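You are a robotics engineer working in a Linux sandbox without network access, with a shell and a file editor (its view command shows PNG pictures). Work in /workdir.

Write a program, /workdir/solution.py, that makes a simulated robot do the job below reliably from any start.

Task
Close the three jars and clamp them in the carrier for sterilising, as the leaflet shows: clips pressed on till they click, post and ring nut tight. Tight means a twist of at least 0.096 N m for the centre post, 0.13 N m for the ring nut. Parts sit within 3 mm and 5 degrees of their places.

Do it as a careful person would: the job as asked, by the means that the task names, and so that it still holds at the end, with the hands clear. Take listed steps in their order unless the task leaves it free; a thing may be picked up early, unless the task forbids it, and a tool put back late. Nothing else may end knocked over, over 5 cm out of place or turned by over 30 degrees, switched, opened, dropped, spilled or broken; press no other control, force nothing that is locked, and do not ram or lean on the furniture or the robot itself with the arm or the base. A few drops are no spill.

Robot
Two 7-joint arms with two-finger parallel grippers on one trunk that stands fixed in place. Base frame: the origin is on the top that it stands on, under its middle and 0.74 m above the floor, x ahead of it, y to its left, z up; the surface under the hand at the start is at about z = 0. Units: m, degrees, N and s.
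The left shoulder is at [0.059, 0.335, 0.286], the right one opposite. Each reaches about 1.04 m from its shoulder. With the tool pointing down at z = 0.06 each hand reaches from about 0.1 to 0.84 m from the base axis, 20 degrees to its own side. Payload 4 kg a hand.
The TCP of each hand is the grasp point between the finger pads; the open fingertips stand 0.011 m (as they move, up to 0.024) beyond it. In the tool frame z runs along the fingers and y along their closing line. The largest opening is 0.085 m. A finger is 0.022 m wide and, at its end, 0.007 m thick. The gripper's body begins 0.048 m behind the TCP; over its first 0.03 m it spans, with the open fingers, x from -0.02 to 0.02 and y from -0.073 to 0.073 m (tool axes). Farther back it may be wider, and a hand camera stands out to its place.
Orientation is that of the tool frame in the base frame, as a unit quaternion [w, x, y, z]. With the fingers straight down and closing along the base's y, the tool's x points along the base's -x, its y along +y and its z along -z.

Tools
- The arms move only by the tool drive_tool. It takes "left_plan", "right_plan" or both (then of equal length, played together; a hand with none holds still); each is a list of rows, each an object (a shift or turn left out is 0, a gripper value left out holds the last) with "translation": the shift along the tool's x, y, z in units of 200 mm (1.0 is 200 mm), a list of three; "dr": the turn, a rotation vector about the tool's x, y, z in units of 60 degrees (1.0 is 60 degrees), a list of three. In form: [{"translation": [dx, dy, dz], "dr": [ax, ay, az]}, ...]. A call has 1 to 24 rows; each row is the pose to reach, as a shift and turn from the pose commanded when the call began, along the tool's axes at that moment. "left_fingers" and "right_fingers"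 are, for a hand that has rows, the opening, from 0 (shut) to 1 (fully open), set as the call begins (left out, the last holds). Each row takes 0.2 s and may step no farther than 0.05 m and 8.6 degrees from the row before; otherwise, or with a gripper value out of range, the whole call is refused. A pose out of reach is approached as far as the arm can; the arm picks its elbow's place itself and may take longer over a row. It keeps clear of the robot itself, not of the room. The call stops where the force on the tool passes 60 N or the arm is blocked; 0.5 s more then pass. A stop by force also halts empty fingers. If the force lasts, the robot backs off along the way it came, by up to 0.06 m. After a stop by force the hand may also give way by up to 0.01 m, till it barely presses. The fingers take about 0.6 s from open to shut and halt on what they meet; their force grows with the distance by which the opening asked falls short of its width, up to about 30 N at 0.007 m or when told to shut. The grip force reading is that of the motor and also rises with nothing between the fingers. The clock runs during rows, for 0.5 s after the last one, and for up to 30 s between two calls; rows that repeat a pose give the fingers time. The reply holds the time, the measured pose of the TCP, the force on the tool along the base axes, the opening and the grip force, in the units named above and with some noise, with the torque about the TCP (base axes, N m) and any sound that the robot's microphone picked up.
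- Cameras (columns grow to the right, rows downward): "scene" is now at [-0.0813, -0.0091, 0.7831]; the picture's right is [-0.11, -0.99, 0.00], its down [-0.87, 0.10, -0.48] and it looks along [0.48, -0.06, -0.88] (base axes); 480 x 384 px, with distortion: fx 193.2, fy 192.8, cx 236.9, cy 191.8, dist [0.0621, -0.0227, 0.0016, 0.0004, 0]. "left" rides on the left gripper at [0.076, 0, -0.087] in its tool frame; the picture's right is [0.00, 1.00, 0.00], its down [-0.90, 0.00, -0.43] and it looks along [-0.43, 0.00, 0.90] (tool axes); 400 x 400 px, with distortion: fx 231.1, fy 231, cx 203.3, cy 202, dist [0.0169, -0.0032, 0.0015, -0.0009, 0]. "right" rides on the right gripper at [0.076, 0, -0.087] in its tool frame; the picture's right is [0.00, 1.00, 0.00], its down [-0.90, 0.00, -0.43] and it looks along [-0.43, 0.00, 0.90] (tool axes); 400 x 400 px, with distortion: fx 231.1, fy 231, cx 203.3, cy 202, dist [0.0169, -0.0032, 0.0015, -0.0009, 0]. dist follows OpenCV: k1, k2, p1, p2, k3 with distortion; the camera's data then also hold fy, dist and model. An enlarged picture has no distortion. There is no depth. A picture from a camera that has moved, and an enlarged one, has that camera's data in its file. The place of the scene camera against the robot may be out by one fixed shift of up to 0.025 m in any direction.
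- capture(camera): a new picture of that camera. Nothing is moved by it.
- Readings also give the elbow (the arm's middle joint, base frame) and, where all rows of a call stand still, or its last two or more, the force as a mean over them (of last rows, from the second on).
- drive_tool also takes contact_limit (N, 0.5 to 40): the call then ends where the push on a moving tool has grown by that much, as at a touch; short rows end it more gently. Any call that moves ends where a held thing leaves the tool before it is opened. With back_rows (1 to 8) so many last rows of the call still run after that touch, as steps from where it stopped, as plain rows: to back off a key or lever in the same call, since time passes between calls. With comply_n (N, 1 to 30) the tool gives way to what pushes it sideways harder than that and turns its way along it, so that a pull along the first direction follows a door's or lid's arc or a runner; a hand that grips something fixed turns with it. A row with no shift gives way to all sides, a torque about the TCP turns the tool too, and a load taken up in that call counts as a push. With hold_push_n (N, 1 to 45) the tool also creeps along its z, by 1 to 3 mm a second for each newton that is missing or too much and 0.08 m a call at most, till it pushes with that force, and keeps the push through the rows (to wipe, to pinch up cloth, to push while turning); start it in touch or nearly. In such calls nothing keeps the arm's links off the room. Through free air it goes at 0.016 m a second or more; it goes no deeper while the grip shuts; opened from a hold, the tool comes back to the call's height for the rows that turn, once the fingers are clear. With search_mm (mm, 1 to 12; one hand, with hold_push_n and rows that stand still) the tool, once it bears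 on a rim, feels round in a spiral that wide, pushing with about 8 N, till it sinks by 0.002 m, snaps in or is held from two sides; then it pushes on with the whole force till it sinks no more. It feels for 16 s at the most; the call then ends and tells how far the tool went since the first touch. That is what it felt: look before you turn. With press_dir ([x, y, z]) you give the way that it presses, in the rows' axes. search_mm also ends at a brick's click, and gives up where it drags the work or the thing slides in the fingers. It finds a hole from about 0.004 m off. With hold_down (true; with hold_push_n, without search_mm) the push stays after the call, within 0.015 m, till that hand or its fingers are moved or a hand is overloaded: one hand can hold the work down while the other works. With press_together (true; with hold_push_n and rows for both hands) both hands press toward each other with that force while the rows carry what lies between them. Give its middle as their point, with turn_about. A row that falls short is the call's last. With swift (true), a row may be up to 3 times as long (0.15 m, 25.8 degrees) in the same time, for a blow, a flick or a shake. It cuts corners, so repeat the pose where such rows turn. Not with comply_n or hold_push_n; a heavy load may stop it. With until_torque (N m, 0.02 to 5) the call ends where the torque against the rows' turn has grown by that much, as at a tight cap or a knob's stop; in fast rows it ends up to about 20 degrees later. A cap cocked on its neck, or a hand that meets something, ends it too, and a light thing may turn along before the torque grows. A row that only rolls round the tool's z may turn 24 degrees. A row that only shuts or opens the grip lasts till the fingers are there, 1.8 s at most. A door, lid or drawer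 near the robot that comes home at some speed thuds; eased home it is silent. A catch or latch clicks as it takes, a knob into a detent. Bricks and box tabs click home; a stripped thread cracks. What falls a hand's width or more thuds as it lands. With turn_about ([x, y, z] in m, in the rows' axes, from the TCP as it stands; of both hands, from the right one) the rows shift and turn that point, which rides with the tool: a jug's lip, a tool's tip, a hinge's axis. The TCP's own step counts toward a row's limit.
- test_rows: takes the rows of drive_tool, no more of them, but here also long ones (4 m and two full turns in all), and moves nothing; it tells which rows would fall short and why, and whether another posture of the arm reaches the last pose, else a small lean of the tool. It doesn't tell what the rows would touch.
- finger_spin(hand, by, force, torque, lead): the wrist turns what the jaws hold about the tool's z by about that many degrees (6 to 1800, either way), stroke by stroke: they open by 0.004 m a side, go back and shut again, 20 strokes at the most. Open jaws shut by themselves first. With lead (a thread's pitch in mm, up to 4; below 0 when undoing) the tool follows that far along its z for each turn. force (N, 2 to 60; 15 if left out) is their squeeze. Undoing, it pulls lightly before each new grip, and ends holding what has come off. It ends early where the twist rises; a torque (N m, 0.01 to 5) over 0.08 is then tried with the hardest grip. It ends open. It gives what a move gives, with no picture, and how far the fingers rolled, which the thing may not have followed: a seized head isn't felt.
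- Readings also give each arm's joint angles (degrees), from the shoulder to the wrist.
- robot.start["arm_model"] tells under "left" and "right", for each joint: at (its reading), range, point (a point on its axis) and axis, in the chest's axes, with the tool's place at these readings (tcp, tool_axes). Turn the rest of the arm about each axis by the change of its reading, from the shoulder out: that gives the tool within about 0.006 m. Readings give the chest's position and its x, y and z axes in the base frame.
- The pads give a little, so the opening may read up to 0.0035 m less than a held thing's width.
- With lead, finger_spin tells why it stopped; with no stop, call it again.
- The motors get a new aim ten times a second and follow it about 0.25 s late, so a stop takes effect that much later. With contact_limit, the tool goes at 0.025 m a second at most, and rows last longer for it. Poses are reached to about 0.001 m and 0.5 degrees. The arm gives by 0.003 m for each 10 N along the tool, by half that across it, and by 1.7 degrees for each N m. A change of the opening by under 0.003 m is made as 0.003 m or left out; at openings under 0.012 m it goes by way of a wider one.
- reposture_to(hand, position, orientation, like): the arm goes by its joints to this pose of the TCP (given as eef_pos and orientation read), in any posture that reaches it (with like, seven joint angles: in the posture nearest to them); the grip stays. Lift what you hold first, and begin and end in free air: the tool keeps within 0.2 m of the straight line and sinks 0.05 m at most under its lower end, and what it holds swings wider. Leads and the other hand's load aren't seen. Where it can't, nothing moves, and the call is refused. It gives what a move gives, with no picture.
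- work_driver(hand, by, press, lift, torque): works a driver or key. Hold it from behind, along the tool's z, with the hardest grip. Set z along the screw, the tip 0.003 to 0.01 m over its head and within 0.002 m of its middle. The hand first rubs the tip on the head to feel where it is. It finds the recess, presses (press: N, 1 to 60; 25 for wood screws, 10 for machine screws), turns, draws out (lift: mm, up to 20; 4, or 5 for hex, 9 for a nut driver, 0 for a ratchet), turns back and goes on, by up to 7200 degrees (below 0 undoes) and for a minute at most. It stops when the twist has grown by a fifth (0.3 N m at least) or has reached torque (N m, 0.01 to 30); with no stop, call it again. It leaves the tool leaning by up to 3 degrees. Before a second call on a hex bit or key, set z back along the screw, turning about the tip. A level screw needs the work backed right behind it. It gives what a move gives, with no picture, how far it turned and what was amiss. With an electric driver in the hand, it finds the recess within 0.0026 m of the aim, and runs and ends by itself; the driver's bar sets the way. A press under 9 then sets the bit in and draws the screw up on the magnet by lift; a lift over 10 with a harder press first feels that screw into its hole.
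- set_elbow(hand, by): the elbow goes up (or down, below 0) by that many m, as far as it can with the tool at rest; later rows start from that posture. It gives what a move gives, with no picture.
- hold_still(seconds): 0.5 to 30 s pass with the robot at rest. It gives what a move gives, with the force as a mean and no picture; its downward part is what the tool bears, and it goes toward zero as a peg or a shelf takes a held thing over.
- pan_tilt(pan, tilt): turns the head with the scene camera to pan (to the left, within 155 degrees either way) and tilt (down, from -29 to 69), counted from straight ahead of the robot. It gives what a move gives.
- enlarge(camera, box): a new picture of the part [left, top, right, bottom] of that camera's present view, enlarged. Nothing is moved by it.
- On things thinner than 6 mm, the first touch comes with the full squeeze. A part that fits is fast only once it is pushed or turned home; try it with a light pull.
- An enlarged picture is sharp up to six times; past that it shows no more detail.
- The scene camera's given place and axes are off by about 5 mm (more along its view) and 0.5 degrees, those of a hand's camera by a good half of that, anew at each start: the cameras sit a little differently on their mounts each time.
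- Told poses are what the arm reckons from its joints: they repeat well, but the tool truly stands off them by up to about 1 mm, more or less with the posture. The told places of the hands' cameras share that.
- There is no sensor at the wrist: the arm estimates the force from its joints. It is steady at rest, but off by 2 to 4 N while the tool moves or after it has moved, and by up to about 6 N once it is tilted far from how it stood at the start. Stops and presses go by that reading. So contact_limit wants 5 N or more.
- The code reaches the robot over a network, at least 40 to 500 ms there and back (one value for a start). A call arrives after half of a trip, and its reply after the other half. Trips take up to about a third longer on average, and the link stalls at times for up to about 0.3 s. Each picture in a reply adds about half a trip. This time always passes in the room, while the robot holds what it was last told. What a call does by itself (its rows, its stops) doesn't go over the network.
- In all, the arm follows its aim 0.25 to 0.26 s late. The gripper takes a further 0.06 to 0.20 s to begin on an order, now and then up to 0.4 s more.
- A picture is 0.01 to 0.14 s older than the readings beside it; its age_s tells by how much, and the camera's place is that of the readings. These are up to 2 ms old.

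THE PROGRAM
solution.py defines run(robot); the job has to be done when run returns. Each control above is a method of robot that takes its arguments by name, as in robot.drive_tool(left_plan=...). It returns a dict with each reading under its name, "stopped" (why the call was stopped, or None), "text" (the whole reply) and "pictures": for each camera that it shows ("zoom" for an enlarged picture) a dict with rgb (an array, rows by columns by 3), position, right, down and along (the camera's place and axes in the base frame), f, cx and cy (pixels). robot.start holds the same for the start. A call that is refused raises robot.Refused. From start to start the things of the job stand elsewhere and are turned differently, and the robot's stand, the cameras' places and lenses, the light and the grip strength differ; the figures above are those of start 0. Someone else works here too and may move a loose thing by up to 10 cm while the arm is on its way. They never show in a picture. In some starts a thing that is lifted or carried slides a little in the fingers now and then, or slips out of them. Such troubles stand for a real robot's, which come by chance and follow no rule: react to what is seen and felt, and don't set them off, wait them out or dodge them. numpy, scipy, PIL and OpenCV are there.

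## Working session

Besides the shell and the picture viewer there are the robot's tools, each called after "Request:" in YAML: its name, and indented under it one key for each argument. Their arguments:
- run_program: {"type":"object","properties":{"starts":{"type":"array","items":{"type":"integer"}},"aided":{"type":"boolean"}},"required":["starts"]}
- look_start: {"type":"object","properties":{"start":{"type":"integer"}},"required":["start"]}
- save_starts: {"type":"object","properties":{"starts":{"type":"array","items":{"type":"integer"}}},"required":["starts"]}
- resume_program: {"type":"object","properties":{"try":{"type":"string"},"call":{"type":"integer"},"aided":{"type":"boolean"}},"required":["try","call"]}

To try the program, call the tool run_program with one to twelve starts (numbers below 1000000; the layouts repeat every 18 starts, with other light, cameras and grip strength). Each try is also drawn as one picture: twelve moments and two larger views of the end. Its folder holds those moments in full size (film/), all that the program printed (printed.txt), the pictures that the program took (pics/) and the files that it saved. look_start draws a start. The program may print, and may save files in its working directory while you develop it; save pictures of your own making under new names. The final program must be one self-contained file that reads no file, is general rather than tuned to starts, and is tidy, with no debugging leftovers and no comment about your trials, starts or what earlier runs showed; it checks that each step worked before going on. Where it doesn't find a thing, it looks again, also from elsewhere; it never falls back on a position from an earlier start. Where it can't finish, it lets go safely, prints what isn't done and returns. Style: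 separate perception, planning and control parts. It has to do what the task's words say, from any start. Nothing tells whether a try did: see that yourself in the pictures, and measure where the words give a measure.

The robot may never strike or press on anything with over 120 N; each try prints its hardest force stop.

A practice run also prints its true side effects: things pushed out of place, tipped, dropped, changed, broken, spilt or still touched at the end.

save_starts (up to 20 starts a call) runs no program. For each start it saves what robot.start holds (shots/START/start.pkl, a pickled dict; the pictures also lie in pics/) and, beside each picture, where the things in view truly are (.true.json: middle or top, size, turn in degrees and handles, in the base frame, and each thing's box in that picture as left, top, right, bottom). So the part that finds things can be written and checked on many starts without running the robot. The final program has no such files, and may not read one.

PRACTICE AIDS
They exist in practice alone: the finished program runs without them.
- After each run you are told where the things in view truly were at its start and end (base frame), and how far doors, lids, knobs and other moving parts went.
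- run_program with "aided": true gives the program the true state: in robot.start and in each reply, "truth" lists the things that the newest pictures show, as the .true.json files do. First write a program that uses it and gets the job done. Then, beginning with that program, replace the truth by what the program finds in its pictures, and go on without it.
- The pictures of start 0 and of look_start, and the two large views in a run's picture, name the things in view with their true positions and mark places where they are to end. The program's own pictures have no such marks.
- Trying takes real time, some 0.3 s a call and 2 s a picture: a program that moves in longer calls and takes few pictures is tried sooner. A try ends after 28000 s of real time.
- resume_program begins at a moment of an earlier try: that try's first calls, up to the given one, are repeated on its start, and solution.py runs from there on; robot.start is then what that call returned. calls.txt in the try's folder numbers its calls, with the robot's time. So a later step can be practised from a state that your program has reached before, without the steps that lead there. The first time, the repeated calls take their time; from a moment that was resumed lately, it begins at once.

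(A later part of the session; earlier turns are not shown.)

```bash
cd /workdir; cat src/60_lookout.py src/44_views.py
```

```text
# ======================================================================================
# Control: looking for the parts
# ======================================================================================

WIDE_REACHES = (4 * MM, 3 * MM, 2 * MM, 1 * MM, 0.6 * MM, 0.4 * MM)
LOW_LEVEL = 0.8 * BOARD_TOP
PROOF, LIKENESS = 0.72, 0.55
CLOSE, FAR = 0.255, 0.32


def find_board(link):
    """Roughly where the board lies, judged by the carrier as the head's camera shows it."""
    places = grid(ticks(0.2, 0.6, PATCH), ticks(-0.32, 0.24, PATCH), (BOARD_TOP,))
    for pan in (None, 0, -20, 20):
        if pan is not None:
            link.call("pan_tilt", pan=pan, tilt=60)
        camera = Camera(link.call("capture", camera="scene")["pictures"]["scene"])
        reply = link.call("enlarge", camera="scene", box=camera.window(np.eye(4), places.mean(0), 0.46))
        found = sightings(CARRIER, Scan([Picture(reply["pictures"]["zoom"], camera)], 4 * MM), places)
        if found and found[0][0] > 0.38:
            return shift(found[0][1][:3, 3] - CARRIER_ON_BOARD[:3, 3])
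    raise Setback("the carrier is not to be seen")


def patches_round(point, reach, levels):
    across = ticks(-reach, reach, PATCH)
    return grid(point[0] + across, point[1] + across, levels)


class Lookout:
    """Finds the parts with the hands' cameras and keeps their poses up to date."""

    TILES = [(0.19, 0.093), (0, 0.093), (-0.19, 0.093), (-0.19, 0.28), (0, 0.28), (0.19, 0.28)]
    FALSE_LEADS = 4

    def __init__(self, crew):
        self.crew, self.space = crew, crew.space
        self.carrier, self.carrier_checked = Part(CARRIER, self.space.board @ CARRIER_ON_BOARD), False
        self.carrier.fitted = self.carrier.lost = True
        self.space.parts.append(self.carrier)

    def arm_for(self, point):
        return self.crew.call_on(self.crew.arms_for(point)[0])

    def views(self, arm, target, radius, height, count, yaws=itertools.repeat(range(0, 360, 30))):
        """Pictures of a ball from directions far apart, as many of them as the arm can take."""
        pictures = []
        for _, choice in zip(range(count), yaws):
            used = [unit(picture.pose[:3, 3] - target) for picture in pictures[-2:]]
            with contextlib.suppress(Setback):
                pictures.append(arm.view(target, radius, height, direction_cost=apart_from(used), yaws=choice))
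        return pictures

    def blockers(self, point, without=()):
        """The solids of the parts that may hide a point."""
        return [solid for part in self.space.parts if not (part.lost or part in without)
                and norm(part.middle() - point) < part.kind.radius + 0.1 for solid in part.placed(part.kind.opaque)]

    def fit(self, part, pictures, ties, guess=None, **options):
        guess = part.pose if guess is None else guess
        return Fit(part.kind, guess, pictures, ties, blockers=self.blockers(part.middle(), [part]), **options)

    def find_carrier(self, arm):
        """Finds the carrier near where it was; what is fitted to it has gone along."""
        was = self.carrier.pose
        pictures = self.views(arm, was[:3, 3], 0.16, FAR, 2)
        for _, pose in sightings(CARRIER, Scan(pictures, 3 * MM), patches_round(was[:3, 3], 0.12, (BOARD_TOP,)))[:3]:
            pose = pose @ turn(Z, 120 * round(turn_vector(pose, was)[2] / 120))
            fit = Fit(CARRIER, pose, pictures, STANDING, WIDE_REACHES)
            if fit.score > 0.2:
                for part in self.space.parts:
                    if part.fitted:
                        part.pose = fit.pose @ inverse(was) @ part.pose
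                self.carrier.lost, self.carrier_checked = False, True
                return
        raise Setback("the carrier is not to be seen")

    def calibrate(self, arm):
        """Finds how the hand's camera truly sits, from views of the carrier from all sides."""
        if self.carrier.lost:
            self.find_carrier(arm)
        yaws = [[arm.sign * yaw + change for change in (0, 30, -30)] for yaw in (0, 90, 180, 270)]
        pictures = self.views(arm, self.carrier.middle(), 0.105, CLOSE, 4, yaws)
        fit = Fit(CARRIER, self.carrier.pose, pictures, leeway((5, 5, 0.01), (0.01, 0.01, 5)), WIDE_REACHES, calibrate=True)
        if fit.score < 0.3:
            arm.camera.error, self.carrier.lost = np.eye(4), True
            raise Setback("the carrier does not show clearly")
        self.carrier.pose, self.carrier_checked = fit.pose, False

    def tiles(self, arm):
        """Pictures that cover the arm's half of the table."""
        pictures = []
        for x, y in self.TILES:
            target = carry(self.space.board, (x, arm.sign * y, 0.015))
            pictures += self.views(arm, target, 0.15, FAR, 1, [range(0, 360, 90)])
        if not pictures:
            raise Setback(f"the {arm.side} camera gets no view of the table")
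        arm.camera.cast = colour_cast(pictures, self.space.board)
        return pictures

    def table_patches(self):
        return carry(self.space.board, grid(ticks(-0.32, 0.32, PATCH), ticks(-0.4, 0.4, PATCH), (LOW_LEVEL,)))

    def perches(self):
        """Places above the table on which a part may have come to rest: the sticks, the carrier and what is on it."""
        levels = [0.022] + [0.095] * any(part.fitted and part.kind is JAR for part in self.space.parts)
        sticks = [part.pose[:3, 3] for part in self.space.loose(STICKS)]
        return np.array([*sticks, *patches_round(self.carrier.middle(), 0.12, levels)])

    def survey(self):
        """Measures the table and finds every part on it."""
        arms = sorted(self.crew.arms, key=lambda arm: norm(arm.tool[:2, 3] - self.carrier.pose[:2, 3]))
        persist(self.find_carrier, arms[0])
        self.space.furnish(self.carrier.pose @ inverse(CARRIER_ON_BOARD))
        pictures = []
        for arm in arms:
            persist(self.calibrate, persist(self.crew.call_on, arm))
            pictures += persist(self.tiles, arm)
        self.space.furnish(Fit(BOARD, self.carrier.pose @ inverse(CARRIER_ON_BOARD), pictures, STANDING).pose)
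        with contextlib.suppress(Setback):
            self.comb(pictures, self.table_patches())
            self.comb_table()

    def missing(self, kind):
        return STOCK[kind] - sum(part.kind is kind and not part.lost for part in self.space.parts)

    def vacant(self, kind, pose):
        """Whether a part could lie at a pose without being inside something else."""
        points = carry(pose, kind.outline)
        room = np.minimum(nearest(self.space.solids() + self.space.columns, points), self.space.furniture_room(points))
        return (room < -1.5 * MM).mean() < 0.15 and all(
            norm(part.middle() - carry(pose, kind.middle)) > 0.012 for part in self.space.loose(*STOCK))

    def comb(self, pictures, places):
        """Searches pictures for the missing parts: flat on the table first, then leaning, then on top of things."""
        dismissed = []
        for where, leans in ((places, (0,)), (places, (24,)), (self.perches(), (0, 24))):
            if any(map(self.missing, STOCK)):
                self.search(Scan(pictures, 2.5 * MM), where, leans, dismissed)

    def comb_table(self):
        if any(map(self.missing, STOCK)):
            arms = self.crew.arms_for(self.carrier.middle())
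            self.comb([picture for arm in arms for picture in self.tiles(self.crew.call_on(arm))], self.table_patches())

    def search(self, scan, places, leans, dismissed):
        """Nominates the likeliest sightings of the missing parts, and examines each of them from close by."""
        queues, nominees = {}, []

        def blank(part):
            for solid in part.placed(part.kind.solids):
                scan.blank(solid.surface(0.01))

        def worth_a_look(kind, pose):
            return self.vacant(kind, pose) and all(
                other.kind is not kind or norm(other.middle() - carry(pose, kind.middle)) > 0.012 for other in dismissed)

        def nominate(kind):
            pose = next(queues[kind], None)
            if pose is not None:
                nominees.append(Part(kind, pose))
                self.space.parts.append(nominees[-1])
                blank(nominees[-1])

        for part in self.space.standing() if places[0, 2] < BOARD_TOP else self.space.loose(*STOCK):
            blank(part)
        for kind in filter(self.missing, STOCK):
            poses = filter(functools.partial(worth_a_look, kind), (pose for _, pose in sightings(kind, scan, places, leans)))
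            queues[kind] = itertools.islice(poses, self.missing(kind) + self.FALSE_LEADS)
            for _ in range(self.missing(kind)):
                nominate(kind)
        while nominees:
            hand = min(self.crew.arms, key=lambda arm: arm.resting).tool[:3, 3]
            part = min(nominees, key=lambda part: norm(part.middle() - hand) + self.crew.arms_for(part.middle())[0].resting)
            nominees.remove(part)
            if not self.examine(part):
                dismissed.append(part)
                nominate(part.kind)

    def close_views(self, part):
        for arm in self.crew.arms_for(part.middle()):
            with contextlib.suppress(Setback):
                pictures = self.views(self.crew.call_on(arm), part.middle(), part.kind.radius + 0.015, CLOSE, 3)
                if len(pictures) > 1:
                    return pictures
        return []

    def examine(self, part):
        """Measures a part from close by, and tells whether it is near its pose; if not, it is struck off."""
        kind, pictures = part.kind, self.close_views(part)
        point = np.r_[part.middle()[:2], max(part.foot(), LOW_LEVEL + 0.004 * (kind is SEAL))]
        fit = identify(kind, point, pictures, self.blockers(point, [part])) if pictures else None
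        if not fit or clarity(fit) < PROOF or any(other.kind is kind and difference(kind, other.pose, fit.pose) < 4 * MM
                                                  for other in self.space.standing([part])):
            self.space.parts.remove(part)
            return False
        part.pose, part.lost = self.space.settled(kind, fit.pose), False
        on_sticks = kind is SEAL and part.tilt() < 1 and abs(part.foot() - BOARD_TOP - STICK_HEIGHT) < 1 * MM
        if on_sticks and all(norm(sticks.middle() - part.middle()) > 0.04 for sticks in self.space.loose(STICKS)):
            self.space.parts.append(Part(STICKS, part.pose))
        return True

    def find_again(self, kind):
        """Looks for the lost parts where they were, then round there, then all over the table; one of a kind is needed."""
        if self.carrier.lost:
            self.find_carrier(self.arm_for(self.carrier.middle()))
        lost = [part for part in self.space.parts if part.lost]
        for part in lost:
            part.pose = self.space.landing(part.kind, part.pose)
        gone = [part for part in lost if not self.examine(part)]
        for part in gone:
            if self.missing(part.kind):
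                point = np.r_[part.middle()[:2], 0.015]
                self.comb(self.views(self.arm_for(point), point, 0.15, FAR, 1), patches_round(point, 0.16, (LOW_LEVEL,)))
        if gone or not self.space.loose(kind):
            self.comb_table()
        if not self.space.loose(kind):
            raise Setback(f"no {kind.name} is to be seen")

    def doubt(self, point):
        """Has the loose parts round a point looked for again."""
        for part in self.space.loose(*STOCK):
            part.lost = norm(part.middle() - point) < 0.16

    def confirm(self, arm, part):
        """Checks, from where the hand is, that a part still lies where it did, and brings its pose up to date."""
        fit = self.fit(part, [arm.shoot(part.middle(), part.kind.radius + 0.01)], NUDGED)
        distance, angle = gap(part.pose, fit.pose)
        if clarity(fit) < LIKENESS or distance > 4 * MM or angle > 5:
            part.lost = True
            raise Setback(f"the {part.kind.name} is not where it was")
        part.pose = fit.pose

    def sight(self, arm, part):
        """Measures a part of the assembly from where the hand is. If it does not show, the carrier has to be checked."""
        fit = self.fit(part, [arm.shoot(part.middle(), part.kind.radius + 0.005)], NUDGED)
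        checked, self.carrier_checked = self.carrier_checked, False
        if fit.score > 0.25:
            part.pose = fit.pose
        elif not checked:
            self.carrier.lost = True
            raise Setback("the carrier is not where it was")

    def fit_load(self, arm, picture, guess):
        return self.fit(arm.load.part, [picture], leeway((5, 0.3, 5), (1, 6, 1), arm.tool), arm.tool @ guess)

    def measure_hold(self, arm, part, width):
        """Measures a part that the fingers have closed on, while its support still tells its height and lean."""
        picture = arm.shoot(part.middle(), part.kind.radius + 0.01)
        part.pose, part.held = self.fit(part, [picture], NUDGED).pose, True
        arm.load = Load(width, part, inverse(arm.tool) @ part.pose, part.pose)
        arm.load.seen = inverse(arm.tool) @ self.fit_load(arm, picture, arm.load.hold).pose

    def follow_hold(self, arm):
        """Where the load has clearly moved in the picture, moves its hold by as much."""
        load, part = arm.load, arm.load.part
        picture = arm.shoot(part.middle(), part.kind.radius + 0.01)
        still = self.fit(part, [picture], leeway(0.1, 0.1), arm.tool @ load.seen, reaches=Fit.REACHES[-1:])
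        slid = self.fit_load(arm, picture, load.seen)
        if slid.score > 1.2 * still.score and clarity(slid) > LIKENESS:
            seen = inverse(arm.tool) @ slid.pose
            arm.load = Load(load.opening, part, seen @ inverse(load.seen) @ load.hold, load.origin, seen)
            part.pose = arm.tool @ arm.load.hold

    def check_seat(self, arm, part):
        """Makes sure that a part which has just been let go shows where it should, and lies level."""
        fit = self.fit(part, [arm.shoot(part.middle(), part.kind.radius + 0.01)], leeway(4, 6))
        distance, angle = gap(part.pose, fit.pose)
        if fit.score < 0.3 or distance > 5 * MM or angle > 3.5:
            part.lost = True
            raise Setback(f"the {part.kind.name} does not lie as it should")


# ======================================================================================
# Planning: views
# ======================================================================================

def slanted(azimuth, tilt):
    """The direction that leans from the vertical by tilt, towards azimuth."""
    return np.cos(np.radians(tilt)) * Z + np.sin(np.radians(tilt)) * heading(azimuth)


DIRECTIONS = np.array([Z] + [slanted(azimuth, tilt) for tilt, step in ((14, 45), (28, 30), (42, 30))
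                             for azimuth in range(0, 360, step)])


def from_above(directions):
    return 5 * angle_between(directions, Z)


def apart_from(used):
    """A cost of viewing directions that prefers those far from the ones already used."""
    def cost(directions):
        return 7 * np.maximum(0, 48 - angle_between(directions[:, None], np.array(used)).min(1))
    return cost if len(used) else from_above


def view_poses(arm, target, radius, height, direction_cost=from_above, yaws=range(0, 360, 30)):
    """Tool poses from which the camera, a height above a ball, sees it clear of the fingers, the best first."""
    half = np.degrees(np.arctan(radius / height))
    aims = [turn(X, -up) @ turn(Y, -aside) @ inverse(arm.camera.mount)
            for up in {min(25, 39 - half), max(half - 5, 0)} for aside in ((0, 17, -17) if half < 20 else (0,))]
    space = arm.router.space
    others = [solid for part in space.standing() if norm(part.middle() - target) > 0.03
              for solid in part.placed(part.kind.solids)]
    rim = target + 0.5 * radius * np.array([X, Y, -X, -Y, 0 * Z])
    blocked = [hidden(rim, target + height / direction[2] * direction, others, 0.2).mean() for direction in DIRECTIONS]
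    poses, costs = [], []
    for direction, cost in zip(DIRECTIONS, direction_cost(DIRECTIONS) + 200 * np.array(blocked)):
        for yaw in yaws:
            poses += [frame(target + height / direction[2] * direction, heading(yaw), -direction) @ aim for aim in aims]
            costs += [cost] * len(aims)
    poses = np.array(poses)
    costs = np.array(costs) + 1.5 * np.maximum(0, angle_between(poses[:, :3, 2], -Z) - 20)
    turns = np.degrees(Rotation.from_matrix(poses[:, :3, :3] @ arm.aim[:3, :3].T).magnitude())
    order = np.argsort(costs + 0.7 * turns + 100 * norm(poses[:, :3, 3] - arm.aim[:3, 3]))
    order = order[arm.kinematics.within_reach(poses[order]) & (arm.load.lowest(poses[order]) > space.clutter() + 0.015)]
    for batch in np.array_split(order, len(order) // 30 + 1):
        batch = batch[space.hand_room(poses[batch], arm.load) > 0.02] if len(batch) else batch
        efforts = np.array([easiest(arm.router.stances(pose), arm.posture)[0] for pose in poses[batch]])
        ranked = np.argsort(0.7 * efforts + costs[batch])[:3]
        yield from (poses[batch[index]] for index in ranked if np.isfinite(efforts[index]))
```

```bash
cd /workdir; cat src/40_kin.py src/42_space.py
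```

```text
# ======================================================================================
# Planning: the arm
# ======================================================================================

def skew(v):
    return np.cross(np.eye(3), v)


def about(axis, angles):
    """Rotation matrices about one axis, for an array of angles in radians."""
    k = skew(axis)
    return np.eye(3) + np.sin(angles)[..., None, None] * k + (1 - np.cos(angles))[..., None, None] * (k @ k)


class Kinematics:
    """One seven-joint arm. Postures are arrays (n, 7) of joint angles."""

    def __init__(self, model, chest):
        self.rest = np.array(model["at"])
        self.low, self.high = np.array(model["range"]).T
        self.points = carry(chest, model["point"])
        self.axes = unit(np.array(model["axis"]) @ chest[:3, :3].T)
        self.tool = chest @ frame(model["tcp"], *model["tool_axes"][1:])
        upright, points, axes = (part[0] for part in self.forward(np.zeros((1, 7))))
        self.upright = upright[:3, :3]
        self.signs = np.sign(axes.sum(1))
        self.shoulder = points[1]
        self.lengths = norm(np.diff([points[1], points[3], points[5], upright[:3, 3]], axis=0))

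    def forward(self, postures):
        """The tool's poses, and a point on each joint's axis with that axis."""
        angles = np.radians(postures - self.rest)
        rot, origin = np.tile(np.eye(3), (len(angles), 1, 1)), np.zeros((len(angles), 3))
        points, axes = [], []
        for joint, (point, axis) in enumerate(zip(self.points, self.axes)):
            points.append(rot @ point + origin)
            axes.append(rot @ axis)
            rot = rot @ about(axis, angles[:, joint])
            origin = points[-1] - rot @ point
        poses = np.tile(np.eye(4), (len(angles), 1, 1))
        poses[:, :3, :3], poses[:, :3, 3] = rot, origin
        return poses @ self.tool, np.stack(points, 1), np.stack(axes, 1)

    def nudge(self, postures, target):
        """The least joint motion towards a pose, and how far off the tool was before it."""
        tool, points, axes = self.forward(postures)
        spin = np.cross(tool[:, :3, :3], target[..., :3, :3], axis=-2).sum(-1) / 2
        error = np.c_[target[..., :3, 3] - tool[:, :3, 3], spin]
        levers = np.concatenate([np.cross(axes, tool[:, None, :3, 3] - points), axes], -1)
        weights = np.linalg.solve(np.swapaxes(levers, 1, 2) @ levers + 2e-5 * np.eye(6), error[..., None])
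        return postures + np.degrees(levers @ weights)[..., 0], norm(error)

    def follow(self, postures, path):
        """How the arm, from each posture, takes a path of poses: (n, rows, 7), and whether it can."""
        trace, able = [], np.ones(len(postures), bool)
        for target in path:
            before = postures
            for _ in range(3):
                postures, error = self.nudge(postures, target)
            able &= (error < 0.003) & (np.abs(postures - before).max(1) < 35)
            trace.append(postures)
        return np.stack(trace, 1), able

    def slack(self, postures):
        """The distance to the nearest joint stop."""
        return np.minimum(postures - self.low, self.high - postures).min(-1)

    def roll_room(self, posture, way):
        """How far the last joint can still turn the tool about its z, one way (1) or the other (-1)."""
        return self.high[6] - posture[6] if way * self.axes[6] @ self.tool[:3, 2] > 0 else posture[6] - self.low[6]

    def within_reach(self, poses):
        """Whether the elbow can bend and stretch far enough for each of a stack of poses."""
        upper, fore, hand = self.lengths
        span = norm(poses[:, :3, 3] - hand * poses[:, :3, 2] - self.shoulder)
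        bend = np.degrees(np.arccos(np.clip((span ** 2 - upper ** 2 - fore ** 2) / (2 * upper * fore), -1, 1)))
        return (bend > self.low[3] + 15) & (bend < self.high[3] - 7)

    def postures(self, target, swivel_step=12):
        """A spread of postures that reach a pose."""
        upper, fore, hand = self.lengths
        reach = target[:3, 3] - hand * target[:3, 2] - self.shoulder
        span = norm(reach)
        if not abs(upper - fore) < span < upper + fore:
            return np.zeros((0, 7))
        along = (span ** 2 + upper ** 2 - fore ** 2) / (2 * span)
        across = frame(self.shoulder, Z, reach)[:3, :2]
        swivel = np.radians(np.arange(-90, 91, swivel_step))
        elbow = along * unit(reach) + np.sqrt(upper ** 2 - along ** 2) * np.c_[np.sin(swivel), np.cos(swivel)] @ across.T
        found = []
        for shoulder_side, wrist_side in itertools.product((1, -1), repeat=2):
            rot, angles = np.tile(np.eye(3), (len(elbow), 1, 1)), []
            for link, side in ((elbow, shoulder_side), (reach - elbow, 1), (target[:3, 2], wrist_side)):
                x, y, z = np.einsum("nji,nj->in", rot, np.broadcast_to(unit(link), elbow.shape))
                angles += [np.arctan2(side * y, side * x), side * np.arccos(np.clip(z, -1, 1))]
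                rot = rot @ about(Z, angles[-2]) @ about(Y, angles[-1])
            rest = np.swapaxes(rot, 1, 2) @ target[:3, :3] @ self.upright.T
            angles.append(np.arctan2(rest[:, 1, 0], rest[:, 0, 0]))
            found.append(np.degrees(angles).T * self.signs)
        found = np.concatenate(found)
        found = found[self.slack(found) > -3]
        for _ in range(4):
            found, error = self.nudge(found, target)
        return found[(error < 0.001) & (self.slack(found) > 0)]



# ======================================================================================
# Planning: free space and routes
# ======================================================================================

FULL_OPENING = 0.085


def fingertip(opening):
    """How far the fingertips stand beyond the TCP; they swing forward as they close."""
    link = 57.15 * MM
    sine = opening / (2 * link) - 0.094
    return 11 * MM + link * (np.sqrt(1 - sine ** 2) - 0.759)


def hand_solids(opening):
    """The gripper with its camera and wrist, in the tool frame."""
    half, tip = opening / 2 / MM, fingertip(opening) / MM
    solids = [block(*extents) for extents in (
        ((-25, 25), (-40, 40), (-48, -75)), ((-39, 39), (-42, 42), (-72, -300)), ((-60, 0), (-20, 20), (-80, -140)),
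        ((50, 102), (-26, 26), (-76, -135)), ((0, 88), (-47, 47), (-130, -200)))]
    for side in (1, -1):
        solids += [block((-width, width), (side * inner, side * outer), zs) for width, inner, outer, zs in (
            (11, half, half + 7.5, (tip, tip - 38)), (8, half, half + 14, (tip - 4, tip - 34)),
            (15, half + 1, half + 34, (tip - 31, tip - 48)), (20, half + 2, max(half + 34, 60), (tip - 44, -60)),
            (20, 0, max(half + 34, 69), (-48, -105)))]
        knuckle, root = np.array([[0, side * (half + 7.5), tip - 44.5], [0, side * 13.2, -77.5]]) * MM
        solids.append(block((-19.5, 19.5), (-6, 6), (-5, 57), frame(knuckle, Y, root - knuckle)))
    return solids


def towel_solid(board):
    return Box((-0.305, 0), (-0.415, -0.45), (0.42, 0.75), board)


def booth_solids(board):
    """The furniture round the work board, whose frame lies on the table under the board's middle."""
    leaflet = board @ shift(0.155, 0, 0) @ turn(Y, 36)
    return [Box((-0.21, 0.45), (-0.388, -0.42), (0, 1.0), board),  # side wall
            Box((-0.21, -0.16), (-0.372, -0.425), (0, 1.0), board),  # its front post
            Box((-0.64, 0), (-0.405, -0.455), (0.705, 0.765), board),  # towel rail
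            Box((-0.64, -0.58), (-0.41, -0.45), (0.71, 1.5), board),  # its stay
            Box((0.35, 0.45), (-0.44, 0.65), (0, 1.0), board),  # back wall
            Box((0.29, 0.45), (0.53, 0.66), (0, 1.0), board),  # its left post
            Box((0.29, 0.45), (-0.36, -0.44), (0, 1.0), board),  # its right post
            Box((-0.30, 0.45), (-0.46, 0.65), (0.96, 1.1), board),  # roof
            Box((0, 0.2), (-0.39, 0.075), (0, 0.34), leaflet),
            Box((0.01, 0.26), (0.37, 0.62), (0, 0.08), board)]  # cloth


MAST = [Box((-0.15, 0.07), (-0.055, 0.055), (0, 0.06)), Box((-0.2, 0.04), (-0.04, 0.04), (0, 0.9)),
        Box((-0.28, -0.02), (-0.12, 0.12), (0.72, 1.0))]


class Load:
    """What a hand is like as it moves: its opening, and the part in it with its pose in the tool frame.

    origin is where the part was taken from, and seen is the hold as the hand's camera makes it out.
    """

    def __init__(self, opening, part=None, hold=None, origin=None, seen=None):
        self.opening, self.part, self.hold, self.origin, self.seen = opening, part, hold, origin, seen
        self.solids = hand_solids(opening)
        self.corners = np.concatenate([solid.corners() for solid in self.solids])
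        self.cargo = carry(hold, part.kind.outline) if part else np.zeros((0, 3))

    def lowest(self, tools):
        """The height of the lowest point of hand and cargo at each of a stack of tool poses."""
        return (tools[:, 2, :3] @ np.r_[self.corners, self.cargo].T).min(1) + tools[:, 2, 3]


@functools.cache
def empty_hand(opening):
    return Load(opening)


class Workspace:
    """Everything that an arm has to keep clear of."""

    LINK_BALLS = [(1, 3, share, 0.058) for share in (0.25, 0.45, 0.65, 0.85)] + [(1, 3, 1.0, 0.072)] \
        + [(3, 5, share, 0.052) for share in (0.25, 0.5, 0.75)] + [(3, 5, 1.0, 0.06), (5, 6, 0.5, 0.047), (5, 6, 1.0, 0.044)]
    HAND_BALLS = [(0, 0, -0.1, 0.055), (0, 0, -0.02, 0.055), (0, 0.04, -0.06, 0.04), (0, -0.04, -0.06, 0.04),
                  (0.08, 0, -0.11, 0.055)]

    def __init__(self, arms, board):
        self.arms, self.parts = arms, []
        self.columns = [Cylinder(radius, heights, pose=shift(arm.kinematics.shoulder))
                        for arm in arms for radius, heights in ((49, (-300, -70)), (66, (-70, 55)))]
        self.furnish(board)

    def furnish(self, board):
        self.board, self.towel = board, towel_solid(board)
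        self.furniture = MAST + booth_solids(board)
        self.ground = [Box((-1.2, 1.2), (-1.4, 1.4), (-1, 0)), Box(*BOARD.extents, board)]

    def settled(self, kind, pose):
        """A measured pose, made level and set on the ground where it is nearly so."""
        middle, axis = carry(pose, kind.middle), max(pose[:3, :3].T, key=lambda axis: abs(axis[2]))
        axis = axis * np.sign(axis[2])
        if 0.01 < angle_between(axis, Z) < 2 and (kind.period or abs(pose[2, 2]) > 0.9):
            pose = turned_about(pose, middle, np.cross(axis, Z), angle_between(axis, Z))
        height = nearest(self.ground, carry(pose, kind.surface)).min()
        if kind is SEAL and height > STICK_HEIGHT / 2:
            height -= STICK_HEIGHT
        return shift(0, 0, -height) @ pose if abs(height) < 3 * MM else pose

    def solids(self, without=()):
        return [solid for part in self.standing(without) for solid in part.placed(part.kind.solids)]

    def landing(self, kind, pose):
        """Where a part would land that fell straight down from a pose."""
        solids = self.ground + self.solids()
        while (room := nearest(solids, carry(pose, kind.outline)).min()) > 1 * MM:
            pose = shift(0, 0, -room) @ pose
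        return pose

    def furniture_room(self, points, radii=0.0):
        """The clearance from the furniture. The towel yields, so brushing it counts as tight but not as blocked."""
        towel = self.towel.distance(points) - radii
        towel = np.where(towel < 0.01, 0.005 + 0.005 * np.exp(np.minimum(towel - 0.01, 0) / 0.02), towel)
        return np.minimum(nearest(self.furniture, points) - radii, towel)

    def balls(self, arm, postures):
        """The tool's poses, and spheres that cover the arm's links and then its hand."""
        tool, points, _ = arm.kinematics.forward(postures)
        links = [points[:, a] + share * (points[:, b] - points[:, a]) for a, b, share, _ in self.LINK_BALLS]
        hand = np.array(self.HAND_BALLS)
        centres = np.concatenate([np.stack(links, 1), carry(tool, hand[:, :3])], 1)
        return tool, centres, np.r_[[ball[3] for ball in self.LINK_BALLS], hand[:, 3]]

    def arm_room(self, arm, postures):
        """The clearance of the arm's links from the furniture and the parts, and of all of it from the robot.

        A resting arm sets out only after the other has gone to rest, so that is where it has to expect it.
        """
        _, centres, radii = self.balls(arm, postures)
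        count = len(self.LINK_BALLS)
        solids = self.ground + [part.bounds() for part in self.standing()]
        room = np.min([(nearest(solids, centres[:, :count]) - radii[:count]).min(1),
                       self.furniture_room(centres[:, :count], radii[:count]).min(1),
                       (nearest(self.columns, centres[:, 7:]) - radii[7:]).min(1)], axis=0)
        for other in self.arms:
            if other is not arm:
                posture = other.rest_posture if arm.resting else other.posture
                spacing = norm(centres[:, :, None] - self.balls(other, posture[None])[1][0])
                room = np.minimum(room, (spacing - radii - radii[:, None]).min((1, 2)) - 0.02)
        own = norm(centres[:, count:, None] - centres[:, None, :4]) - radii[:4] - radii[count:, None]
        return np.minimum(room, own.min((1, 2)))

    def clutter(self):
        """The height to which loose parts may reach. They can be anywhere, so the hands cross the table above it."""
        fitted = [part.kind for part in self.parts if part.fitted or part.held]
        return BOARD_TOP + max([kind.extents[2, 1] for kind in STOCK if fitted.count(kind) < STOCK[kind]], default=0)

    def standing(self, without=()):
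        return [part for part in self.parts if not (part.held or part.lost or part in without)]

    def loose(self, *kinds):
        return [part for part in self.standing() if part.kind in kinds and not part.fitted]

    def hand_room(self, tools, load, without=()):
        """The clearance of the hand alone at each of a stack of tool poses; the ground and what is fitted need less."""
        corners = carry(tools, load.corners)
        room = np.minimum(self.furniture_room(corners) - 2 * MM, nearest(self.ground, corners) + 2 * MM).min(1)
        for part in self.standing(without):
            kind, local = part.kind, inverse(tools) @ part.pose
            near = np.flatnonzero(nearest(load.solids, carry(local, kind.middle)) < kind.radius + 0.03)
            for points in (kind.outline, kind.surface):
                if len(near):
                    distance = nearest(load.solids, carry(local[near], points)).min(1)
                    room[near] = np.minimum(room[near], distance + 1.5 * MM * part.fitted)
                    near = near[(distance > 0) & (distance < 0.01 + 0.12 * kind.radius)]
        return np.minimum(room, 0.03)

    def cargo_room(self, tools, load):
        if not load.part:
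            return np.full(len(tools), np.inf)
        points = carry(tools, load.cargo)
        return np.minimum(nearest(self.ground + self.solids(), points), self.furniture_room(points)).min(1)

    def room(self, arm, postures, load, floor=-1.0):
        tools = arm.kinematics.forward(postures)[0]
        return np.min([self.arm_room(arm, postures), self.hand_room(tools, load), self.cargo_room(tools, load),
                       load.lowest(tools) - floor], axis=0)


def keeps_clear(room, margin):
    """Whether a way keeps a margin. It may begin or end with less, if it gets no worse than there."""
    if room.min() >= margin:
        return True
    tight = np.flatnonzero(room < margin)
    lead = tight[tight == np.arange(len(tight))]
    tail = tight[tight == len(room) - len(tight) + np.arange(len(tight))]
    return (len(np.union1d(lead, tail)) == len(tight)
            and all(room[run].min() > min(room[end], room[-1]) - 2 * MM for run, end in ((lead, 0), (tail, -1)) if len(run)))


def easiest(stances, start):
    """The least cost of getting from a posture into one of some stances, and that stance."""
    postures, costs = stances
    costs = costs + np.abs(postures - start).max(1)
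    return (costs.min(), postures[costs.argmin()]) if len(costs) else (np.inf, None)


class Router:
    """Finds ways for one arm. A route is a list of ("rows", poses) and ("joints", posture)."""

    MARGIN = 0.012
    SWING_MARGIN = 0.018
    WEIGHTS = np.array([1, 1, 0.8, 0.8, 0.4, 0.4, 0.1])
    SLACK = 7
    LIFTS = np.array([0, 0.03, 0.06, 0.1, 0.14, 0.2])

    def __init__(self, arm, space):
        self.arm, self.space, self.kinematics = arm, space, arm.kinematics
        self.random, self.refused = np.random.default_rng(0), []

    def able_for(self, postures, legs):
        """The cost of starting the short straight legs of a job from each posture; infinite if it fails."""
        if not len(postures):
            return np.zeros(0)
        trace, able = self.kinematics.follow(postures, polyline([legs[0], *legs], step=0.03))
        room = self.space.arm_room(self.arm, trace.reshape(-1, 7)).reshape(trace.shape[:2]).min(1)
        slack = self.kinematics.slack(trace).min(1)
        cost = 3 * np.maximum(0, 25 - slack) + 3000 * np.maximum(0, 0.035 - room) + 100 * (postures[:, 5] < -10)
        return np.where(able & (slack > self.SLACK) & (room > 0.005), cost, np.inf)

    def stances(self, pose):
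        """A few postures that reach a pose with some room to spare, and what each of them costs."""
        postures = self.kinematics.postures(pose, swivel_step=18)
        if not len(postures):
            return postures, np.zeros(0)
        slack, room = self.kinematics.slack(postures), self.space.arm_room(self.arm, postures)
        costs = 3 * np.maximum(0, 25 - slack) + 3000 * np.maximum(0, 0.035 - room) + 100 * (postures[:, 5] < -10)
        good = (slack > self.SLACK + 1) & (room > 0.006)
        return postures[good], costs[good]

    @staticmethod
    def raised(pose, height):
        return shift(0, 0, max(0, height - pose[2, 3])) @ pose

    def straight(self, start, path, load):
        """The posture in which a path of poses ends, or None if it is not free."""
        trace, able = self.kinematics.follow(start[None], path)
        trace = np.r_[start[None], trace[0]]
        slack = self.kinematics.slack(trace)
        if not able[0] or slack.min() < min(self.SLACK, slack[0] - 0.5):
            return None
        share = np.array([0, 1 / 3, 2 / 3])[:, None]
        fine = np.r_[(trace[:-1, None] + share * np.diff(trace, axis=0)[:, None]).reshape(-1, 7), trace[-1:]]
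        return trace[-1] if keeps_clear(self.space.room(self.arm, fine, load), self.MARGIN) else None

    def by_rows(self, legs, load):
        here, goal = self.arm.aim, legs[0]
        lowest = min(here[2, 3], goal[2, 3])
        if norm(here[:2, 3] - goal[:2, 3]) > 0.05:
            across = line(here, goal)
            lowest = max(lowest, self.space.clutter() + self.MARGIN + (across[:, 2, 3] - load.lowest(across)).max())
        options = []
        for extra, height in itertools.product((0, -1, 1), lowest + self.LIFTS):
            top, over = self.raised(here, height), self.raised(goal, height)
            rise = line(here, top) if height > here[2, 3] else []
            fall = line(over, goal) if height > goal[2, 3] else []
            options.append(np.array([*rise, *line(top, over, extra_turns=extra), *fall]))
        for path in sorted(options, key=lambda path: len(path) + 100 * path[:, 2, 3].max()):
            end = self.straight(self.arm.posture, path, load) if len(path) < 70 else None
            if end is not None and self.able_for(end[None], legs)[0] < 110:
                return [("rows", path)]
        return None

    def swing_room(self, a, b, load):
        """Postures on the way of a joint move, and the clearance in each."""
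        postures = np.linspace(a, b, int(np.abs(b - a).max() / 3) + 2)
        room = self.space.room(self.arm, postures, load, self.space.clutter())
        for posture in self.refused:
            room[np.abs(postures - posture).max(1) < 10] = 0
        return postures, room

    def swing_is_free(self, a, b, load):
        return keeps_clear(self.swing_room(a, b, load)[1], self.SWING_MARGIN)

    def swings(self, start, goal, load, patience):
        """Postures that lead from start to goal by free joint moves (two random trees that meet)."""
        if self.swing_is_free(start, goal, load):
            return [goal]
        trees = [[[start]], [[goal]]]
        for attempt in range(patience):
            aim = start + self.random.uniform() * (goal - start) + self.random.normal(0, min(30 + attempt, 80), 7)
            aim = np.clip(aim, self.kinematics.low + 10, self.kinematics.high - 10)
            ends = []
            for tree in trees[::1 if attempt % 2 else -1]:
                way = min(tree, key=lambda way: norm((way[-1] - aim) * self.WEIGHTS))
                reached = self.free_stretch(way[-1], aim, load)
                if reached is None:
                    break
                tree.append(way + [reached])
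                ends.append(aim := reached)
            if len(ends) == 2 and np.allclose(*ends):
                return self.shortened(trees[0][-1] + trees[1][-1][-2::-1], load)
        return None

    def free_stretch(self, a, b, load):
        """The farthest posture on the way from a to b that a free joint move reaches, if it is worth the move."""
        postures, room = self.swing_room(a, b, load)
        tight = np.flatnonzero(room < min(room[0] - 0.5 * MM, self.SWING_MARGIN))
        good = np.flatnonzero(room[:tight[0] if len(tight) else None] > self.SWING_MARGIN + 2 * MM)
        return postures[good[-1]] if len(good) and good[-1] > 2 else None

    def shortened(self, postures, load):
        for _ in range(8 * len(postures)):
            first, last = np.sort(self.random.uniform(0, len(postures) - 1, 2))
            i, j = int(first), int(last)
            a = postures[i] + (first - i) * (postures[i + 1] - postures[i])
            b = postures[j] + (last - j) * (postures[j + 1] - postures[j])
            if j - i > 1 and self.swing_room(a, b, load)[1].min() > self.SWING_MARGIN:
                postures = postures[:i + 1] + [a, b] + postures[j + 1:]
        kept = [0]
        while kept[-1] < len(postures) - 1:
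            kept.append(next((j for j in range(len(postures) - 1, kept[-1] + 1, -1)
                              if self.swing_is_free(postures[kept[-1]], postures[j], load)), kept[-1] + 1))
        return [postures[index] for index in kept[1:]]

    def by_joints(self, legs, load, patience=40):
        start, route = self.arm.posture, []
        if self.arm.aim[2, 3] < 0.23:
            path = line(self.arm.aim, self.raised(self.arm.aim, 0.25))
            end = self.straight(start, path, load)
            if end is not None:
                start, route = end, [("rows", path)]
        for lift in (0.25, 0.0):
            above = self.raised(legs[0], lift)
            descent = line(above, legs[0])
            postures = self.kinematics.postures(above)
            cost = self.able_for(postures, [above, *legs]) + np.abs(postures - start).max(1)
            for index in np.argsort(cost)[:4]:
                if np.isfinite(cost[index]) and self.straight(postures[index], descent, load) is not None:
                    swings = self.swings(start, postures[index], load, patience)
                    if swings:
                        return route + [("joints", posture) for posture in swings] + [("rows", descent)]
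        return None

    def route(self, legs, load, patience=40):
        """A way to the first of some poses, arriving in a posture that can go on through the others."""
        return self.by_rows(legs, load) or self.by_joints(legs, load, patience)
```

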